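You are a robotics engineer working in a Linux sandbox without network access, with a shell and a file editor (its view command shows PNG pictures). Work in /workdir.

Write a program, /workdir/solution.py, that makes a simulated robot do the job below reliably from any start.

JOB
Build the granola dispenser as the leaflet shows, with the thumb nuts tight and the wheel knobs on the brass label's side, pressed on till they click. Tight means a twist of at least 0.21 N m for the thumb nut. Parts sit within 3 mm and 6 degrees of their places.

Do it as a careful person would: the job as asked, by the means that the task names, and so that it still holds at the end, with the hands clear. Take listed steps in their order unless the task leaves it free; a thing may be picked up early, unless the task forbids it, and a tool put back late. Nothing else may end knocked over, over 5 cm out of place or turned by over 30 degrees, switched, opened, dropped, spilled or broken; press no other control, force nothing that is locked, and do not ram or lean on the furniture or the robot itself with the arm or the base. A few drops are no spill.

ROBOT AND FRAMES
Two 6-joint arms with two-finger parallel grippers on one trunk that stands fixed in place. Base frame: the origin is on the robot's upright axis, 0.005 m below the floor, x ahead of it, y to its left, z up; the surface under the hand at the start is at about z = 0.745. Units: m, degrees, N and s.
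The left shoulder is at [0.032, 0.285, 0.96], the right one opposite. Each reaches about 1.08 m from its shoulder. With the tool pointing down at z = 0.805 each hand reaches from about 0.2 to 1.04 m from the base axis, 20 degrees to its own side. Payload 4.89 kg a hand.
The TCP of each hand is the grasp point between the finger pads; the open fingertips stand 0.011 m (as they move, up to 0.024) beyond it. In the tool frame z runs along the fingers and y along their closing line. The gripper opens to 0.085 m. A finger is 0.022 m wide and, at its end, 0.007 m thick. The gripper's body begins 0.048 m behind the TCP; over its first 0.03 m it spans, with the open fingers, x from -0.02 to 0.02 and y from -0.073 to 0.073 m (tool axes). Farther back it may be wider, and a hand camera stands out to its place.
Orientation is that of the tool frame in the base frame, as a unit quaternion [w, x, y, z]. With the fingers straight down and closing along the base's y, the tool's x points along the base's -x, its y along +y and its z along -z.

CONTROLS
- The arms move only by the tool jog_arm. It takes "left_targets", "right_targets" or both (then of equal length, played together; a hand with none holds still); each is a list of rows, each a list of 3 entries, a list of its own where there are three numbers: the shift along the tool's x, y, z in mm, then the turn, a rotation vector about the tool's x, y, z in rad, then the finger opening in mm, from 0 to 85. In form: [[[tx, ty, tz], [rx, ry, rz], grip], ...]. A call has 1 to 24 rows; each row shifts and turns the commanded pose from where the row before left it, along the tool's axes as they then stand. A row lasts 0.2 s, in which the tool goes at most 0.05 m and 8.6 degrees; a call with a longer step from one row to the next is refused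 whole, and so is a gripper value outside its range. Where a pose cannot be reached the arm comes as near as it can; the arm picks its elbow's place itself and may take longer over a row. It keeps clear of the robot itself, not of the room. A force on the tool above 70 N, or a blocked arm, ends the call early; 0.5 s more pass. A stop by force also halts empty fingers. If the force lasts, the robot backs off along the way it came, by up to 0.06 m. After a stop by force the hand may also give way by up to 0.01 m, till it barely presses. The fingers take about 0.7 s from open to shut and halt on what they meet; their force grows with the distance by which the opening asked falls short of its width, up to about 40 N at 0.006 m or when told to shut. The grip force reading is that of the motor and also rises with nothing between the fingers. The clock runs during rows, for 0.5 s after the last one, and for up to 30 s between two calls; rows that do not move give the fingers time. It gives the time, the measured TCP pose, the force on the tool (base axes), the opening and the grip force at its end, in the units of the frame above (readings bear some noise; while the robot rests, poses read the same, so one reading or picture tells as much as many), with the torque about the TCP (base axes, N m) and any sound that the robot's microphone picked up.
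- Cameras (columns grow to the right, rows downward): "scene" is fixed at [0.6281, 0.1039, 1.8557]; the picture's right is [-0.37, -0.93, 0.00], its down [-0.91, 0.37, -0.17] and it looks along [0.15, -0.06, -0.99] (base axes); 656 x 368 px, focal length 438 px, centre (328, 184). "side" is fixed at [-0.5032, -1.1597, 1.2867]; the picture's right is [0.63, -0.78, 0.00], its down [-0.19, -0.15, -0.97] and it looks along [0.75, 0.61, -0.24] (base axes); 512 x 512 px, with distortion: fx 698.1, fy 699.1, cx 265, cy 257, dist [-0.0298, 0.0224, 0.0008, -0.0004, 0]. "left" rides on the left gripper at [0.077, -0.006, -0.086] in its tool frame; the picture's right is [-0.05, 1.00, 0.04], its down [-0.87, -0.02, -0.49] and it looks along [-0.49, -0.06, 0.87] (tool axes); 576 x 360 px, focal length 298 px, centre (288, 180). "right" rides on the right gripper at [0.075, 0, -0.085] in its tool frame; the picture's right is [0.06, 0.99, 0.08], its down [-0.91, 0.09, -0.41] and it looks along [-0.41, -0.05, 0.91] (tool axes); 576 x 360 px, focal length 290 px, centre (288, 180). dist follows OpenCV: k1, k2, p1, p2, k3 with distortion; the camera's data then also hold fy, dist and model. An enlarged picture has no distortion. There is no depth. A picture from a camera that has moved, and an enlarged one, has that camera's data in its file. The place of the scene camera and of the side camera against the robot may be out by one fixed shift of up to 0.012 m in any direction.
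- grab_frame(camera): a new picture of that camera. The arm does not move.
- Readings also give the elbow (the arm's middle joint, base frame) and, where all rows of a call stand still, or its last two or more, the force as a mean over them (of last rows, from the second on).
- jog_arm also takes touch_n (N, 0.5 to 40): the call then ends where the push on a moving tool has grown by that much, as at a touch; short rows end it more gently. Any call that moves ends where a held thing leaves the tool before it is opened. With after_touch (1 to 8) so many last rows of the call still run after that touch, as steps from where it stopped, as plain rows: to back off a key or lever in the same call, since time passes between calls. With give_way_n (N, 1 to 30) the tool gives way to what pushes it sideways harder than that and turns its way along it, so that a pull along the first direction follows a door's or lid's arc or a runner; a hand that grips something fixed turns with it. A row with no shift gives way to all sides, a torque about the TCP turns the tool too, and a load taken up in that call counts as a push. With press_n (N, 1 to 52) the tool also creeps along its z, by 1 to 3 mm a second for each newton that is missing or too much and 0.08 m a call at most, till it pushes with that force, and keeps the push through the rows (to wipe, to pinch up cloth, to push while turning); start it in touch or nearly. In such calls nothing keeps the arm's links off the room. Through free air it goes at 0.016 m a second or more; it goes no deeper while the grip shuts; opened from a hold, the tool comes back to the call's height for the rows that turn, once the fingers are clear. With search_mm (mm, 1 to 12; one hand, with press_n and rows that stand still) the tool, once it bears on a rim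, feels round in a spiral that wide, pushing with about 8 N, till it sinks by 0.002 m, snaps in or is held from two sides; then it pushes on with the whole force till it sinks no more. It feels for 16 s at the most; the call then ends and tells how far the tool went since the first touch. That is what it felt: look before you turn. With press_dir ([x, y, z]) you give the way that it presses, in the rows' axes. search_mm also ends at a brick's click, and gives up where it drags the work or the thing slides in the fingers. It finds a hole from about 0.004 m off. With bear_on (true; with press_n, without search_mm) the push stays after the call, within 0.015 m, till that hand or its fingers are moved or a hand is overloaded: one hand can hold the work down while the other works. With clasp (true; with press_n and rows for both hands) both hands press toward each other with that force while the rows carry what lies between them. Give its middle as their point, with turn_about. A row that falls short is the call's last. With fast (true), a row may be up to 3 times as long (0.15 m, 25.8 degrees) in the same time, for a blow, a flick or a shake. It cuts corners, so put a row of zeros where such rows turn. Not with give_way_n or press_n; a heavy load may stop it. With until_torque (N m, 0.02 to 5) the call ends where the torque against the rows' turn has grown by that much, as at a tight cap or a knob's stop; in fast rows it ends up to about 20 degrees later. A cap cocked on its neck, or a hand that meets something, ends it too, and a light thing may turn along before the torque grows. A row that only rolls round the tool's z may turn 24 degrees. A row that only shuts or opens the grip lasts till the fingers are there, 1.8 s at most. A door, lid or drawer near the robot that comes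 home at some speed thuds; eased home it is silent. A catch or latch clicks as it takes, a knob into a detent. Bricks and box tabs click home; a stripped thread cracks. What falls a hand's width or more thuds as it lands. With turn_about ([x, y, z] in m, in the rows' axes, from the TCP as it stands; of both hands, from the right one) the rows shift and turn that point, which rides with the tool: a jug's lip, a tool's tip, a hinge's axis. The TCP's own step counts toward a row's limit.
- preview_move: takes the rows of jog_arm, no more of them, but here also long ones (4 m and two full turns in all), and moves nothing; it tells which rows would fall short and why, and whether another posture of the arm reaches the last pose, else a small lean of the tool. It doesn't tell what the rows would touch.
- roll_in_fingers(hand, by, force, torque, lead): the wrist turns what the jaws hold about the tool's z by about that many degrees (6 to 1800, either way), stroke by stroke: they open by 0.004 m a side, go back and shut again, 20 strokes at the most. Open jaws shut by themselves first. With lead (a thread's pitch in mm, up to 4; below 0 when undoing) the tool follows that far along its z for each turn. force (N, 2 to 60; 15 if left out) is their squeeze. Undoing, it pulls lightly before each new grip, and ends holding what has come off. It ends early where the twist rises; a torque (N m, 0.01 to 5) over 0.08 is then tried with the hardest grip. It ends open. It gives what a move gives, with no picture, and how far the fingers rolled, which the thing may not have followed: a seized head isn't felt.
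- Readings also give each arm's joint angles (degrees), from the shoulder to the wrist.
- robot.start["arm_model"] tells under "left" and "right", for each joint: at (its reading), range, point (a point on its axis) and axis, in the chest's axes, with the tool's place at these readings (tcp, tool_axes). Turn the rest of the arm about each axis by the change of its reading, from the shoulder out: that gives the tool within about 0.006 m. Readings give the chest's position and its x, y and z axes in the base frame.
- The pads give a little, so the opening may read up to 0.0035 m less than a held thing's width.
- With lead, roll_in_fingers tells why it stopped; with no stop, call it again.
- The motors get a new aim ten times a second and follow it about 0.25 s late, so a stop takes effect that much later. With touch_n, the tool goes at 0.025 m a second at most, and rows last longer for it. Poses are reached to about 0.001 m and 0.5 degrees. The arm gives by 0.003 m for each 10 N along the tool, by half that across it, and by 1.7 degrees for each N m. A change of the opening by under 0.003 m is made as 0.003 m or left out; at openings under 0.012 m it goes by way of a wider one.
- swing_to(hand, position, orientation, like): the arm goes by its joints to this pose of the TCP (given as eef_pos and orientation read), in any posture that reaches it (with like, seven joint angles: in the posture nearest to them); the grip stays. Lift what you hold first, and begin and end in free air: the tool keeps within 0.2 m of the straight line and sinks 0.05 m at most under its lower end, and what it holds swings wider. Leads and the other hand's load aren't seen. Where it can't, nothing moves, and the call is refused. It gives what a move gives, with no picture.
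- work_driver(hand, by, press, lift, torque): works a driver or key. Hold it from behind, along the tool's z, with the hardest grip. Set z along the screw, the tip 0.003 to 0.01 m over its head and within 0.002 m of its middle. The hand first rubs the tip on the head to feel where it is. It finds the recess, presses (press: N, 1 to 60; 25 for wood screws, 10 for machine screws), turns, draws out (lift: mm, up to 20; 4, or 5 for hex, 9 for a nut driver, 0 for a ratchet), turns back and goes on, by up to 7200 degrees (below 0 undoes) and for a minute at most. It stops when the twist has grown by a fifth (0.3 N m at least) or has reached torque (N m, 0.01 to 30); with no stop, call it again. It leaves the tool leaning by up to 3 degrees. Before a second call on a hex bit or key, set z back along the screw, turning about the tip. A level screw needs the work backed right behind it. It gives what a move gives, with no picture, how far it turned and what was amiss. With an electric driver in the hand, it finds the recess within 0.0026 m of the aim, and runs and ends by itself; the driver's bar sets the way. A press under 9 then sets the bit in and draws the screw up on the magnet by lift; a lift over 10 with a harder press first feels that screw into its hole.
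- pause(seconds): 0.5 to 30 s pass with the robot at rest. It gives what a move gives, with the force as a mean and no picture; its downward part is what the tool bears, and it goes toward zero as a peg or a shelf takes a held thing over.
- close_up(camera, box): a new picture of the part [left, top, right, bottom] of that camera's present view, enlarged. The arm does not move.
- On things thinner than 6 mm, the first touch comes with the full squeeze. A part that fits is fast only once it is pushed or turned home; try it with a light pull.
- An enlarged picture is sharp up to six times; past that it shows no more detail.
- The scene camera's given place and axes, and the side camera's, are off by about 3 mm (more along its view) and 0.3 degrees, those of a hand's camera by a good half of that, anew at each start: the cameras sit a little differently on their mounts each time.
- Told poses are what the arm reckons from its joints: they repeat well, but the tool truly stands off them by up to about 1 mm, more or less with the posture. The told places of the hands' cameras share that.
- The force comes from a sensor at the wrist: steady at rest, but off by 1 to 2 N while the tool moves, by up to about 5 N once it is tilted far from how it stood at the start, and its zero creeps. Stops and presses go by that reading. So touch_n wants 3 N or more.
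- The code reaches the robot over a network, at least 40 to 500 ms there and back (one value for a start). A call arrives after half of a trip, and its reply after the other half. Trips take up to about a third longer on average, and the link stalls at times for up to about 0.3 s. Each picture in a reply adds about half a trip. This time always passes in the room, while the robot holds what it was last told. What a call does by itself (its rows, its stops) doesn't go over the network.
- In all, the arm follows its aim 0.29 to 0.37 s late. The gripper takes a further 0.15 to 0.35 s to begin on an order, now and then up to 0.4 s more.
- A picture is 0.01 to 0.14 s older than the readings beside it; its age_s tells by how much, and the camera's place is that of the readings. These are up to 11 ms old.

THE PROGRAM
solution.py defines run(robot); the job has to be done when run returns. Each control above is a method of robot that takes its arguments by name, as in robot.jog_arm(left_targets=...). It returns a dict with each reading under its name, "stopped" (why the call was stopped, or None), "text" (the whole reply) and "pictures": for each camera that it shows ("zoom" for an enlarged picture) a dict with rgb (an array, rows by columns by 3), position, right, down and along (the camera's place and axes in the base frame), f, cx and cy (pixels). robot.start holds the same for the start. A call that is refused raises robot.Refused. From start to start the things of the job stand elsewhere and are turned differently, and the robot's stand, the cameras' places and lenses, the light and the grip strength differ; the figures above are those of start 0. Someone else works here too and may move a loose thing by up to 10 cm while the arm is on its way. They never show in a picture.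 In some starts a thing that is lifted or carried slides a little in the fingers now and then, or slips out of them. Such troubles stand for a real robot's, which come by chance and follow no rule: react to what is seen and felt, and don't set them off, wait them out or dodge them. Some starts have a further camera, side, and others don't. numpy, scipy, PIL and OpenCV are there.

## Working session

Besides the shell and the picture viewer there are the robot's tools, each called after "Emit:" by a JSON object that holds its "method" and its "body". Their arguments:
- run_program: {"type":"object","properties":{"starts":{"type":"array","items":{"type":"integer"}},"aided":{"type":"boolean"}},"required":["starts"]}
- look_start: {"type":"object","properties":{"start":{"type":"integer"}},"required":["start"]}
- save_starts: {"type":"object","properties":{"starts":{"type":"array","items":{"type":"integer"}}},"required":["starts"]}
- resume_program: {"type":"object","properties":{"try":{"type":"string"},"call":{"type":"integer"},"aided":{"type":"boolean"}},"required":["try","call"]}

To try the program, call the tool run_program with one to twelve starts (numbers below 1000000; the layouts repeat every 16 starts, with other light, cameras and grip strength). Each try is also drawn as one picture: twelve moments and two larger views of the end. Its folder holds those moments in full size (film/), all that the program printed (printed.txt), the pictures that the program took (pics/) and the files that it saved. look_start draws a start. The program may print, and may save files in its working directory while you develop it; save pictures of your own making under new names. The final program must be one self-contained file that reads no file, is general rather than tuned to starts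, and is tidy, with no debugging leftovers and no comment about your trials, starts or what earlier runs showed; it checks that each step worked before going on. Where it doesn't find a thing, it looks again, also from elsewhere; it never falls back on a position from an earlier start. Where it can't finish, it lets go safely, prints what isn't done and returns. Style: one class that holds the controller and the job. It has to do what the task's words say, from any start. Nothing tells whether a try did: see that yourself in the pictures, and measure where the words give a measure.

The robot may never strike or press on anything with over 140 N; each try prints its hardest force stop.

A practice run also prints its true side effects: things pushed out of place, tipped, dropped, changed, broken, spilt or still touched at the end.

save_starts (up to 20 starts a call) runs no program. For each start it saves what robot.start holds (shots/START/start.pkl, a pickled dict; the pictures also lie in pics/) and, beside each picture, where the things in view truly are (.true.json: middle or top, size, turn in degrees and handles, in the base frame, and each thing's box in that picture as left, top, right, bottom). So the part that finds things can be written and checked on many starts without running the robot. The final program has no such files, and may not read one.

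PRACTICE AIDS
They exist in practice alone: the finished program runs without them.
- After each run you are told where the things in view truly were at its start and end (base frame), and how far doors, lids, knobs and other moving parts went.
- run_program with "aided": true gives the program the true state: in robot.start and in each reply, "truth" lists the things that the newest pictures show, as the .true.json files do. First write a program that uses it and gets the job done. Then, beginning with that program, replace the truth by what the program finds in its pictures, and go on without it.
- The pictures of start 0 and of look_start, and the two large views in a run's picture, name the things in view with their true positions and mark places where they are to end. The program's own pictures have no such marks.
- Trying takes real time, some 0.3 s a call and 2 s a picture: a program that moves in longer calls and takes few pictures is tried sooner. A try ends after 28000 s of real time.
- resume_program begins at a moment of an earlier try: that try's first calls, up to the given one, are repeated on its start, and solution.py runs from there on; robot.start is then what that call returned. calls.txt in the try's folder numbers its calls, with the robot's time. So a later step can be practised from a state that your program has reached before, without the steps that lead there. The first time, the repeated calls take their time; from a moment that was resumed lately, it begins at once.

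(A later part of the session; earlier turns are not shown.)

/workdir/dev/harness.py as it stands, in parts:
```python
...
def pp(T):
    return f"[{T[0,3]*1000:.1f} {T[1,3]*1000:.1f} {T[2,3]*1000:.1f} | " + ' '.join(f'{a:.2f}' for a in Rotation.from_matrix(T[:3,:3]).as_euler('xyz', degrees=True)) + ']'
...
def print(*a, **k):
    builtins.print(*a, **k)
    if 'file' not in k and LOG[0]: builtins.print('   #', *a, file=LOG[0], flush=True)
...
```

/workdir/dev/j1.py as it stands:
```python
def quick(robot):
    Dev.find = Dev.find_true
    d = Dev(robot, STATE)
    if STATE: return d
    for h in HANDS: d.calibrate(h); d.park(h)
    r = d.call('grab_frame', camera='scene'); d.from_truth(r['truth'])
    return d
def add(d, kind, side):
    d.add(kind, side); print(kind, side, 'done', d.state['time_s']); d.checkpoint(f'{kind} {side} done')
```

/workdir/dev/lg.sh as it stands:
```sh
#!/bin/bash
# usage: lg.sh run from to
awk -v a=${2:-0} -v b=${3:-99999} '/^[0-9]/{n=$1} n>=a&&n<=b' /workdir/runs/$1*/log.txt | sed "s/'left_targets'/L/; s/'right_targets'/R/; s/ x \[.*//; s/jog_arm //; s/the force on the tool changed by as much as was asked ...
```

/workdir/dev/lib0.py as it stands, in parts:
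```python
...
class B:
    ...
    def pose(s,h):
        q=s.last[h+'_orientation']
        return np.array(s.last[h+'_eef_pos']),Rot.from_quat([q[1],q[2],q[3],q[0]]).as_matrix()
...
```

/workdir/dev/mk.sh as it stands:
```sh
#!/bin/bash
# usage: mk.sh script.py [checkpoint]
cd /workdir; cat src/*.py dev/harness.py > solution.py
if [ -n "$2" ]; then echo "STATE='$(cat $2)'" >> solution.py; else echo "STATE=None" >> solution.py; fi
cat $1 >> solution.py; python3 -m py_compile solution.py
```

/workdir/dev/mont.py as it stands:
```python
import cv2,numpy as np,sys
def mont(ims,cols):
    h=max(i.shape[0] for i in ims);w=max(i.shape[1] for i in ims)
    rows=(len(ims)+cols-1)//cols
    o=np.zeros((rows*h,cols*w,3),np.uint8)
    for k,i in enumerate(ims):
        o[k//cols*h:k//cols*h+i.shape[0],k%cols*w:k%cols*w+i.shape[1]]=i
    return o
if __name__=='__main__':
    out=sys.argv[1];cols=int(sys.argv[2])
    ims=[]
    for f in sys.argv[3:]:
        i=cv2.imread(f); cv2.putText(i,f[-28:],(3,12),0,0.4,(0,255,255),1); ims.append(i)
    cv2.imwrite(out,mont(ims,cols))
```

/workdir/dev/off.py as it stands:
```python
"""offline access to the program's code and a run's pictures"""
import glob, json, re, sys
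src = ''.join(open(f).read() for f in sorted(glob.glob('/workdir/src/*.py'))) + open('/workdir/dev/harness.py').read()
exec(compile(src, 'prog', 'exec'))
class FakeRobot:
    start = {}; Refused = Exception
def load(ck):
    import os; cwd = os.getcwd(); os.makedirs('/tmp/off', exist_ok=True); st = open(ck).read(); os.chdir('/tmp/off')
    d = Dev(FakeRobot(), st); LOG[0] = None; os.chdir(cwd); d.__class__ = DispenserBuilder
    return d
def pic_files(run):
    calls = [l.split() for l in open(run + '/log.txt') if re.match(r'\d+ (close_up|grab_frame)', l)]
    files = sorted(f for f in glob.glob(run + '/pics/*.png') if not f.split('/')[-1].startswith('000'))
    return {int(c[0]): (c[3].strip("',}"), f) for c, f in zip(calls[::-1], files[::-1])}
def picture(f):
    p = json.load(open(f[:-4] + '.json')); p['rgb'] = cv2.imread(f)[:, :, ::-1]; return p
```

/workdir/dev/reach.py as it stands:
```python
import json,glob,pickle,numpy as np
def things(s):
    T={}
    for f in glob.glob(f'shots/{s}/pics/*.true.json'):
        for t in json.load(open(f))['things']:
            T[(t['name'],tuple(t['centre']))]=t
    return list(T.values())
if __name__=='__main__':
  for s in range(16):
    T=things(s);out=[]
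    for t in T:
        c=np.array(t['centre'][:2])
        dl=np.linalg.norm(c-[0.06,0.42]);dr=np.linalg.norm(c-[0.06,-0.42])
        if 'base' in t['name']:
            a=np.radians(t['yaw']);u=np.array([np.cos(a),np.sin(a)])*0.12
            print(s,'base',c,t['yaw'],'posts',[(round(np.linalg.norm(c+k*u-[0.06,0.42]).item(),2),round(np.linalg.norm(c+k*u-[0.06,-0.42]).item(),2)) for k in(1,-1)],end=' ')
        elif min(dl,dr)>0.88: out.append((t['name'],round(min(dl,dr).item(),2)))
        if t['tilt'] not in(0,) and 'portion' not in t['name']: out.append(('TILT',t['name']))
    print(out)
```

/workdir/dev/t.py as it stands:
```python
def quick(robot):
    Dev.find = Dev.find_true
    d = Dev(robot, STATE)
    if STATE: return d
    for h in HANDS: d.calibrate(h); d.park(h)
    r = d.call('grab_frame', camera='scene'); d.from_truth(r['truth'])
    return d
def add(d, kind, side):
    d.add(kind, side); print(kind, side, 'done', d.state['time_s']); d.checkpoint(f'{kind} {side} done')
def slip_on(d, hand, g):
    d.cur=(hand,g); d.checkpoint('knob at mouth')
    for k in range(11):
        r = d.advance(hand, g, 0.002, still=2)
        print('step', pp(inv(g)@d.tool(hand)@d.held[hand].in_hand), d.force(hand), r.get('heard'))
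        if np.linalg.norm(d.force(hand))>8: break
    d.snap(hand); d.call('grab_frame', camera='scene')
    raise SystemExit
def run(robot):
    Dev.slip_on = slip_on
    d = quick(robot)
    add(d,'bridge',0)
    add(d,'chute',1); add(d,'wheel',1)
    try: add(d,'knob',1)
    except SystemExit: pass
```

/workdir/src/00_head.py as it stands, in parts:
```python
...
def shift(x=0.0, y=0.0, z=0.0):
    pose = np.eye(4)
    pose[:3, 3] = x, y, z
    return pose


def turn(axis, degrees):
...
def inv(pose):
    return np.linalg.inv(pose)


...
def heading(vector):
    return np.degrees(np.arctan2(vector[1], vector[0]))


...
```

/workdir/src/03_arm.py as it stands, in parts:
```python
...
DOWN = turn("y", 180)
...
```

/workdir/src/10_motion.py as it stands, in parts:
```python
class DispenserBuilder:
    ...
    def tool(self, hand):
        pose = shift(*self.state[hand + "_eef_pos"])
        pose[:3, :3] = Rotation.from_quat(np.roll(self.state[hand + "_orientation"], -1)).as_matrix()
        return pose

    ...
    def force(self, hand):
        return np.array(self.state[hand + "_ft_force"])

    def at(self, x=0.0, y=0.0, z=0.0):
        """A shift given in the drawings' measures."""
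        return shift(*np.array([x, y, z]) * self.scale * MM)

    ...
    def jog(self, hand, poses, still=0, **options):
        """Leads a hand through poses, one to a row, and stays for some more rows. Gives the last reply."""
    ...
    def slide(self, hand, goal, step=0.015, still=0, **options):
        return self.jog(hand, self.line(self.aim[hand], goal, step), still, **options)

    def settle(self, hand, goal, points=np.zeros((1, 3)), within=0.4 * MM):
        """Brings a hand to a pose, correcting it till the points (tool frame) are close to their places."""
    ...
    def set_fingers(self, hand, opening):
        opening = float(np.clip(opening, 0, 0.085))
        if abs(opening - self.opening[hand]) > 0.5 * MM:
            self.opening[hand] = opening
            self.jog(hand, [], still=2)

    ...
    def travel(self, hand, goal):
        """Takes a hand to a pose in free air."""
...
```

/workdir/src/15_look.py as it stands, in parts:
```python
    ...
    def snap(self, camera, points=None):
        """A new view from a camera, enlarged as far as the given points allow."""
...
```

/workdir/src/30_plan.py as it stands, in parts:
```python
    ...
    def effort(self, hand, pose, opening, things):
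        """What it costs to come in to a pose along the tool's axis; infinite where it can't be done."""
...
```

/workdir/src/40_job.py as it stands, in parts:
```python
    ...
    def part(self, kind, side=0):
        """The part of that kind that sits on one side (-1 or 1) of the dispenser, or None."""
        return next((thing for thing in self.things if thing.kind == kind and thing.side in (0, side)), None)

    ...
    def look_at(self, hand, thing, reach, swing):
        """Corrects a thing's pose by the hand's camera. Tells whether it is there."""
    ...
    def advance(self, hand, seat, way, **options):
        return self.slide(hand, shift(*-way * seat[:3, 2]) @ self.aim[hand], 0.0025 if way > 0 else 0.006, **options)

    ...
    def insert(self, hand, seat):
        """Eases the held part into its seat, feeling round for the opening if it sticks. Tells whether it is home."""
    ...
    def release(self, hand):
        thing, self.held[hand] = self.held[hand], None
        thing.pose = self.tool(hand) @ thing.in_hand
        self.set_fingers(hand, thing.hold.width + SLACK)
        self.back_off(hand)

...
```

```bash
cd /workdir; python3 - <<'E'
exec(open('/workdir/dev/off.py').read())
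import glob
print(sorted(glob.glob('runs/019_start10/ck*')))
d=load(sorted(glob.glob('runs/019_start10/ck*'))[-1]); print(d.scale)
E
cat > dev/r.py <<'E'
def tr(d):
    print([(t['name'],t['centre'],t['tilt']) for t in d.robot.truth if t['centre'][2]>0.83])
def run(robot):
    d = quick(robot); d.state.update(robot.start); d.robot.n = 89
    hand,g = d.cur; d.aim[hand]=d.tool(hand); knob=d.held[hand]
    d.advance(hand,g,-0.003,still=2); print(d.force(hand))
    d.release(hand)
    wheel=d.part('wheel',1)
    print(d.look_at(hand,knob,0.004,3), pp(inv(wheel.pose)@knob.pose)); tr(d)
    level = shift(*wheel.pose[:3,3]) @ turn('z', heading(wheel.pose[:3,1])-90)
    P = min((level @ d.at(y=-15.5) @ shift(z=0.004) @ turn('z',a) @ DOWN for a in (0,180)), key=lambda p: d.effort(hand,p,0.085,[]))
    d.opening[hand]=0.085
    d.travel(hand,P@shift(z=-0.05))
    d.look_at(hand,wheel,0.004,3); d.look_at(hand,knob,0.004,3); print(pp(inv(wheel.pose)@knob.pose)); tr(d)
    a=(wheel.pose@d.at(y=25.7))[:3,3]; b=(knob.pose@d.at(z=24))[:3,3]; print('span',np.linalg.norm(a-b))
    P[:2,3]=((a+b)/2)[:2]
    d.settle(hand,P@shift(z=-0.03))
    r=d.slide(hand,P,0.003,touch_n=4); print(r['stopped'])
    d.snap(hand)
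    d.opening[hand]=0.06
    r=d.jog(hand,[],still=4); print(r['text'])
    d.snap(hand); tr(d)
    d.set_fingers(hand,0.085); d.slide(hand,P@shift(z=-0.05),0.005,still=1)
    d.look_at(hand,wheel,0.004,3); d.look_at(hand,knob,0.004,3); print(pp(inv(wheel.pose)@knob.pose)); tr(d)
E
cat dev/j1.py dev/r.py > dev/t.py; dev/mk.sh dev/t.py $(ls runs/019_start10/ck* | tail -1)
```

```text
['runs/019_start10/ck_0027.txt', 'runs/019_start10/ck_0046.txt', 'runs/019_start10/ck_0064.txt', 'runs/019_start10/ck_0077.txt']
0.9455782312925172
```

Emit:
{"method": "resume_program", "body": {"try": "019_start10", "call": 89, "aided": true}}

```text
start 10: the program ran to its end; ended at 241 s after 16 calls; force stops 0; side effects: none; picture: runs/020_start10/film.png
truly, at the start (base frame, m): granola dispenser base middle [0.825, 0.025, 0.785], turned -100.0 degrees; bridge plate middle [0.661, 0.004, 0.739], turned -75.0 degrees; crumb dish middle [0.68, 0.233, 0.742], turned -85.0 degrees; granola chute middle [0.947, 0.197, 0.77], turned 153.0 degrees; portion wheel middle [0.945, -0.197, 0.752], turned 66.0 degrees; granola hopper middle [0.855, 0.375, 0.79], turned 167.0 degrees; hopper lid middle [0.642, 0.362, 0.747], turned 11.0 degrees; crumb dish middle [0.744, -0.186, 0.742], turned -88.0 degrees; granola chute middle [1.082, -0.308, 0.77], turned 63.0 degrees; portion wheel middle [0.824, -0.324, 0.752], turned -69.0 degrees; granola hopper middle [1.066, -0.146, 0.79], turned 153.0 degrees; hopper lid middle [0.977, 0.0, 0.747], turned -75.0 degrees; thumb nut middle [0.72, 0.467, 0.741], turned 51.0 degrees; wheel knob middle [0.773, 0.325, 0.745], turned 43.0 degrees; thumb nut middle [0.74, -0.35, 0.741], turned 145.0 degrees; wheel knob middle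 [0.804, -0.389, 0.745], turned -67.0 degrees
truly, at the end (base frame, m): granola dispenser base middle [0.825, 0.025, 0.785], turned -100.0 degrees; bridge plate middle [0.826, 0.025, 0.818], turned -100.0 degrees; crumb dish middle [0.68, 0.233, 0.742], turned -85.0 degrees; granola chute middle [0.818, -0.023, 0.838], turned 80.0 degrees; portion wheel middle [0.945, -0.197, 0.752], turned 66.0 degrees; granola hopper middle [0.855, 0.375, 0.79], turned 167.0 degrees; hopper lid middle [0.642, 0.362, 0.747], turned 11.0 degrees; crumb dish middle [0.744, -0.186, 0.742], turned -88.0 degrees; granola chute middle [1.082, -0.308, 0.77], turned 63.0 degrees; portion wheel middle [0.809, -0.022, 0.847], turned -101.0 degrees; granola hopper middle [1.066, -0.146, 0.79], turned 153.0 degrees; hopper lid middle [0.977, 0.0, 0.747], turned -75.0 degrees; thumb nut middle [0.72, 0.467, 0.741], turned 51.0 degrees; wheel knob middle [0.773, 0.325, 0.745], turned 43.0 degrees; thumb nut middle [0.74, -0.35, 0.741], turned 145.0 degrees; wheel knob middle [0.777, -0.015, 0.847], turned 79.0 degrees
[-2.3  0.7  0.3]
True [-0.0 -30.5 0.2 | 97.77 -89.40 -6.96]
[('granola chute', [0.818, -0.023, 0.838], 0), ('portion wheel', [0.811, -0.022, 0.847], 90), ('wheel knob', [0.776, -0.015, 0.846], 96)]
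[0.3 -32.7 0.3 | 98.84 -89.39 -7.02]
[('granola chute', [0.818, -0.023, 0.838], 0), ('portion wheel', [0.811, -0.022, 0.847], 90), ('wheel knob', [0.776, -0.015, 0.846], 96)]
span 0.07964831601622677
None
time_s: 233.6
left_eef_pos: [0.2701, 0.74, 1.0768]
left_orientation: [-0.002, -0.499, 0.866, -0.002]
left_ft_force: [0.0, 0.3, -0.7]
left_mean force: [0.04, 0.37, -0.74]
left_moment: [-0.05, 0.01, 0.01]
left_gripper_width: 0.0556
left_grasp_force: 0.1
left_joint angles: [-77.2, -17.7, 0.0, 114.4, 96.3, 90.0, -17.3]
left_elbow: [0.0377, 0.292, 1.3649]
right_eef_pos: [0.8026, -0.0198, 0.8518]
right_orientation: [-0.001, -0.632, 0.775, 0.001]
right_ft_force: [-0.7, 0.2, 2.5]
right_mean force: [-0.81, 0.03, 2.08]
right_moment: [0.0, -0.07, 0.03]
right_gripper_width: 0.0763
right_grasp_force: 38.7
right_joint angles: [19.1, 56.6, 0.0, 48.2, 104.6, 89.9, -59.2]
right_elbow: [0.3929, -0.2971, 1.1941]
right joints allow a turn about the tool's z of: [230.0, -110.0]
chest position: [-0.0003, -0.0002, 0.96]
chest axes: [[1.0, 0.0, 0.0001], [0.0, 1.0, 0.0], [-0.0001, 0.0, 1.0]]
heard: snap
[('granola chute', [0.818, -0.023, 0.838], 0), ('portion wheel', [0.809, -0.022, 0.847], 90), ('wheel knob', [0.777, -0.015, 0.847], 90)]
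[0.0 -29.2 0.3 | 96.70 -89.40 -6.56]
[('granola chute', [0.818, -0.023, 0.838], 0), ('portion wheel', [0.809, -0.022, 0.847], 90), ('wheel knob', [0.777, -0.015, 0.847], 90)]
```

```bash
cd /workdir; dev/lg.sh 019_start31 | grep -e fit -e 'in hand' -e 'after' -e lens -e plan| cut -c5-100; python3 - <<'E'
import glob,subprocess
f=sorted(glob.glob('runs/019_start31/f_*.jpg')); p=sorted(glob.glob('runs/019_start31/pics/*left.png'))+sorted(glob.glob('runs/019_start31/pics/*right.png'))
p=sorted(p)[-1]
subprocess.run(['python3','dev/mont.py','v/a.jpg','2',f[-3],f[-2],p,sorted(glob.glob('runs/020_start10/pics/*right.png'))[-1]])
E
```

```text
 fit pads [1] share 0.92 [543.5 138.6 1002.7 | -179.98 -0.01 -180.00]
 lens [-2.6 -0.8 2.6 | -0.00 -0.00 0.00]
 fit pads [4] share 0.91 [588.5 -261.0 1040.2 | 180.00 0.00 179.99]
 lens [0.0 2.7 1.9 | 0.00 0.00 0.00]
 plan cost 1.89 right tilt 0 w 0.058 costs 0.6205869395588602 0.6359210599602526 direct True
 fit bridge [9] share 0.90 [642.6 -92.8 738.9 | 0.00 0.00 83.77]
 fit bridge [12] share 0.93 [642.5 -92.9 738.8 | 0.00 0.00 83.75]
 fit base [15] share 0.71 [817.8 -74.3 739.2 | 0.00 0.00 -94.87]
 fit bridge [16] share 0.96 [697.0 -66.4 870.7 | -0.31 0.37 86.12]
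 fit bridge [16] share 0.96 [697.0 -66.4 870.7 | -0.31 0.37 86.12]
 in hand change [-0.1 0.0 0.5 | 0.00 -0.02 -0.04]
 after descent [-0.5 0.6 10.8 | -0.08 -0.10 179.97]
 after press [-0.6 0.5 10.8 | -0.24 -0.11 179.97]
 after search [1.0 0.8 0.9 | -0.00 0.14 -179.54]
 fit bridge [24] share 0.91 [818.6 -75.9 823.1 | -0.01 0.14 85.53]
 plan cost 1.52 left tilt -10 w 0.054 costs 0.5043811519073341 0.5083747670241429 direct True
 fit chute [29] share 0.86 [783.8 357.9 737.8 | 0.01 0.00 -100.00]
 fit chute [32] share 0.90 [784.1 357.5 738.0 | 0.02 0.00 -100.02]
 fit bridge [35] share 0.85 [818.5 -75.3 822.5 | -0.01 0.15 85.75]
 fit chute [36] share 0.90 [846.8 -55.2 857.5 | -0.02 -0.17 -94.59]
 fit chute [36] share 0.90 [846.8 -55.2 857.5 | -0.02 -0.17 -94.59]
 in hand change [0.3 -0.0 0.2 | -0.04 -0.27 0.03]
 after descent [0.1 0.1 19.5 | -0.09 -0.03 -179.93]
 after press [0.2 0.1 19.4 | -0.10 0.19 -179.91]
 after search [-0.7 -1.8 0.1 | 0.41 -0.82 -180.00]
 fit chute [45] share 0.71 [824.0 -25.6 810.2 | 0.42 -0.96 -94.20]
 plan cost 1.02 left tilt 10 w 0.069 costs 0.20796067821129935 0.40843942815037365 direct True
 fit wheel [47] share 0.93 [878.8 262.2 757.1 | -0.00 0.00 -131.32]
 fit wheel [50] share 0.84 [879.2 262.4 756.9 | -0.00 -0.00 -131.22]
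 fit chute [53] share 0.61 [823.7 -25.8 810.3 | 0.41 -0.95 -94.13]
 fit wheel [54] share 0.77 [797.8 7.3 931.5 | 0.26 -1.15 -93.90]
 fit wheel [54] share 0.77 [797.8 7.3 931.5 | 0.25 -1.21 -93.91]
 in hand change [-0.7 0.3 0.4 | 0.06 0.03 -0.07]
 after descent [0.2 0.4 0.0 | 0.05 0.38 -0.41]
 fit wheel [60] share 0.88 [823.7 -25.9 857.4 | 0.47 -0.57 -94.64]
 plan cost 3.04 left tilt 60 w 0.034 costs 2.0282306320636 0.5059735907058521 direct True
 fit knob [62] share 0.98 [900.7 334.0 738.3 | 0.00 -0.00 101.00]
 fit knob [65] share 0.98 [900.4 334.2 738.3 | 0.00 -0.00 101.00]
 fit wheel [69] share 0.84 [825.5 -27.1 857.4 | 0.46 -0.57 -94.89]
 fit knob [70] share 0.69 [853.3 56.9 896.3 | 167.10 -89.63 -171.33]
 fit knob [70] share 0.70 [852.7 56.9 893.4 | 0.49 -80.32 -4.72]
 in hand change [-3.8 0.1 3.6 | -0.00 -0.04 -0.01]
```

View /workdir/v/a.jpg

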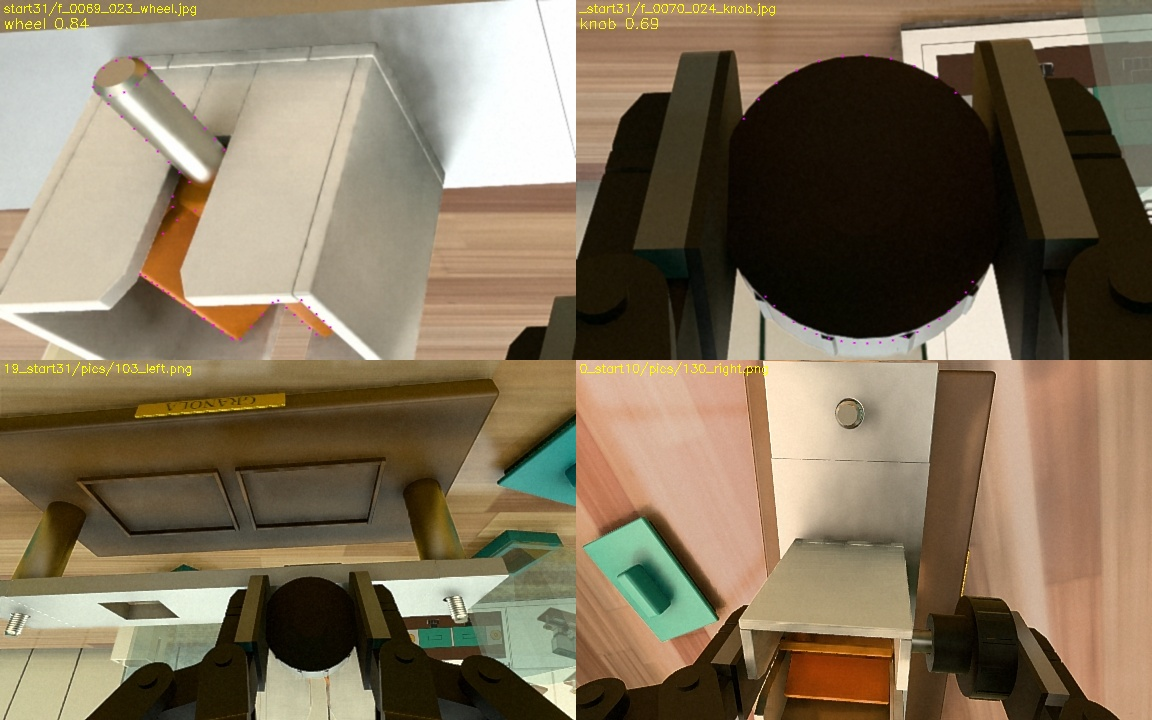

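```bash
cd /workdir; dev/lg.sh 019_start10 64 76| grep -e fit -e 'in hand' -e width -e plan| cut -c5-100; dev/lg.sh 019_start31 64 68; python3 - <<'E'
import glob,subprocess
f=sorted(glob.glob('runs/019_start31/f_*knob.jpg')); g=sorted(glob.glob('runs/019_start10/f_*knob.jpg'))
subprocess.run(['python3','dev/mont.py','v/a.jpg','2',f[1],f[2],g[1],g[2]])
E
```

```text
 fit wheel [64] share 0.87 [816.5 -22.4 846.7 | 0.04 -0.63 -101.22]
 plan cost 3.02 right tilt 60 w 0.032 costs 1.9102615584987628 0.5549933608896052 direct True
 fit knob [67] share 0.93 [804.2 -388.4 733.3 | -0.00 -0.00 -82.00]
 fit knob [70] share 0.95 [804.5 -388.3 733.5 | -0.00 -0.01 -82.00]
 width 0.0308 0.032149659863945586
 fit wheel [74] share 0.89 [817.4 -23.5 846.5 | 0.03 -0.63 -101.63]
 fit knob [75] share 0.88 [851.1 57.6 886.3 | 134.59 -89.87 -145.85]
 fit knob [75] share 0.64 [856.5 56.6 879.7 | 0.47 -77.89 -11.54]
 in hand change [0.1 0.1 -0.2 | 0.08 -0.16 0.14]
64 {L: 10, touch_n: 5} 141.2 l [0.8996, 0.3394, 0.7638] F[2.1, 1.5, -1.6] M[-0.35, 0.19, -0.23] w0.0485 g0.0 
65 close_up left, box: [196, 197, 427, 341]}  2.49 times; it has an f, cx and cy of its own
   # fit knob [65] share 0.98 [900.4 334.2 738.3 | 0.00 -0.00 101.00]
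   # look knob moved [0.3 0.2 0.0 | 0.00 0.00 0.00]
66 {L: 2} 143.2 l [0.8997, 0.3395, 0.7639] F[1.9, 1.7, -1.3] M[-0.31, 0.17, -0.22] w0.0323 g44.6 
   # width 0.0323 0.034
67 {L: 24} 148.8 l [0.8339, 0.0853, 0.9336] F[0.1, 0.2, -1.1] M[-0.04, -0.01, -0.01] w0.0323 g44.6 
68 {L: 6} 150.8 l [0.8233, 0.0589, 0.9037] F[0.6, -0.2, -1.6] M[0.01, -0.04, 0.05] w0.0323 g45.4 
   # travel miss [-0.9 -0.4 0.4 | -0.26 -0.27 -0.29]
```

View /workdir/v/a.jpg

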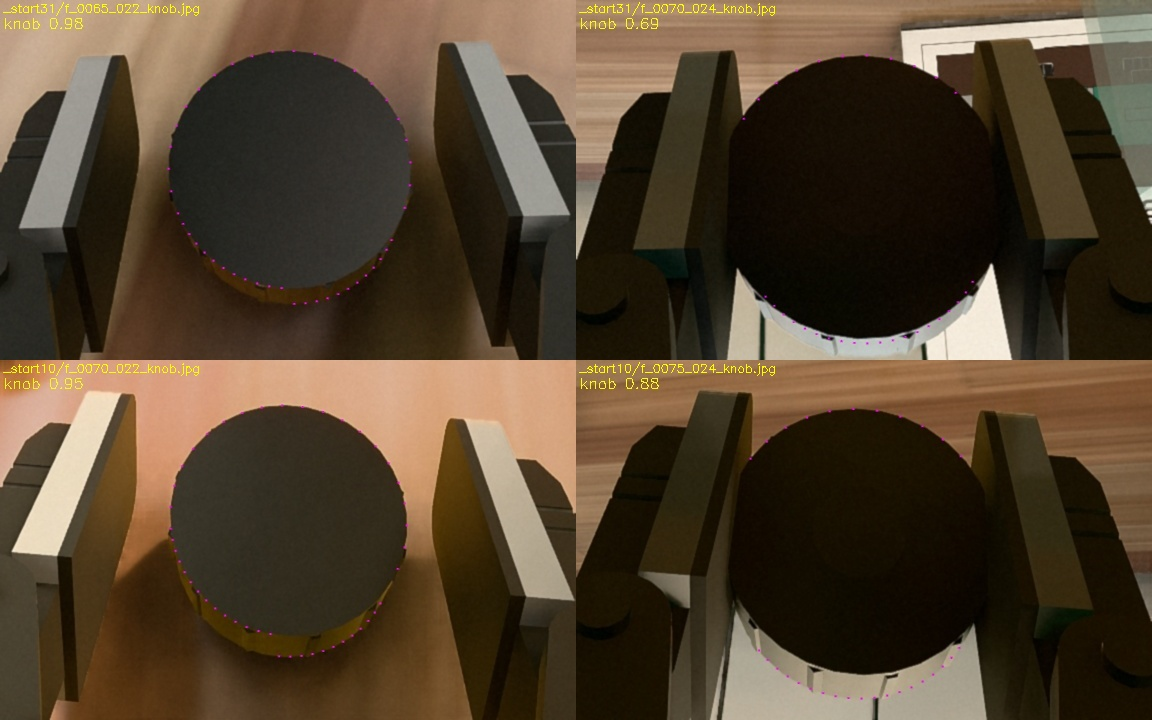

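```bash
cd /workdir; python3 - <<'E'
import cv2,numpy as np,glob
ims=[]
for s in range(40):
    im=cv2.imread(glob.glob(f'shots/{s}/pics/*scene.png')[0]); 
    if s<40: print(s,im.shape[:2],end='; ')
    im=cv2.resize(im,(256,150),interpolation=cv2.INTER_AREA); cv2.putText(im,str(s),(3,18),0,0.6,(255,0,255),2); ims.append(im)
cv2.imwrite('v/a.jpg',np.vstack([np.hstack(ims[i:i+5]) for i in range(0,40,5)]))
import sys; sys.path.insert(0,'dev')
from reach import things
P=np.array([t['centre'][:2] for s in range(16) for t in things(s)]); print(P.min(0),P.max(0))
import json
print([len(json.load(open(glob.glob(f'shots/{s}/pics/*scene.true.json')[0]))['things']) for s in range(40)])
print([ 'dist' in json.load(open(glob.glob(f'shots/{s}/pics/*scene.json')[0])) for s in range(40)].count(True))
E
```

```text
0 (368, 656); 1 (368, 656); 2 (368, 656); 3 (368, 656); 4 (368, 656); 5 (368, 656); 6 (368, 656); 7 (368, 656); 8 (368, 656); 9 (368, 656); 10 (368, 656); 11 (368, 656); 12 (368, 656); 13 (368, 656); 14 (368, 656); 15 (368, 656); 16 (368, 656); 17 (368, 656); 18 (368, 656); 19 (368, 656); 20 (368, 656); 21 (368, 656); 22 (368, 656); 23 (368, 656); 24 (368, 656); 25 (368, 656); 26 (368, 656); 27 (368, 656); 28 (368, 656); 29 (368, 656); 30 (368, 656); 31 (368, 656); 32 (368, 656); 33 (368, 656); 34 (368, 656); 35 (368, 656); 36 (368, 656); 37 (368, 656); 38 (368, 656); 39 (368, 656); [ 0.569 -0.762] [1.089 0.765]
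[16, 16, 16, 16, 16, 16, 16, 16, 16, 16, 16, 16, 16, 16, 16, 16, 16, 16, 16, 16, 16, 16, 16, 16, 16, 16, 16, 16, 16, 16, 16, 16, 16, 16, 16, 16, 16, 16, 16, 16]
0
```

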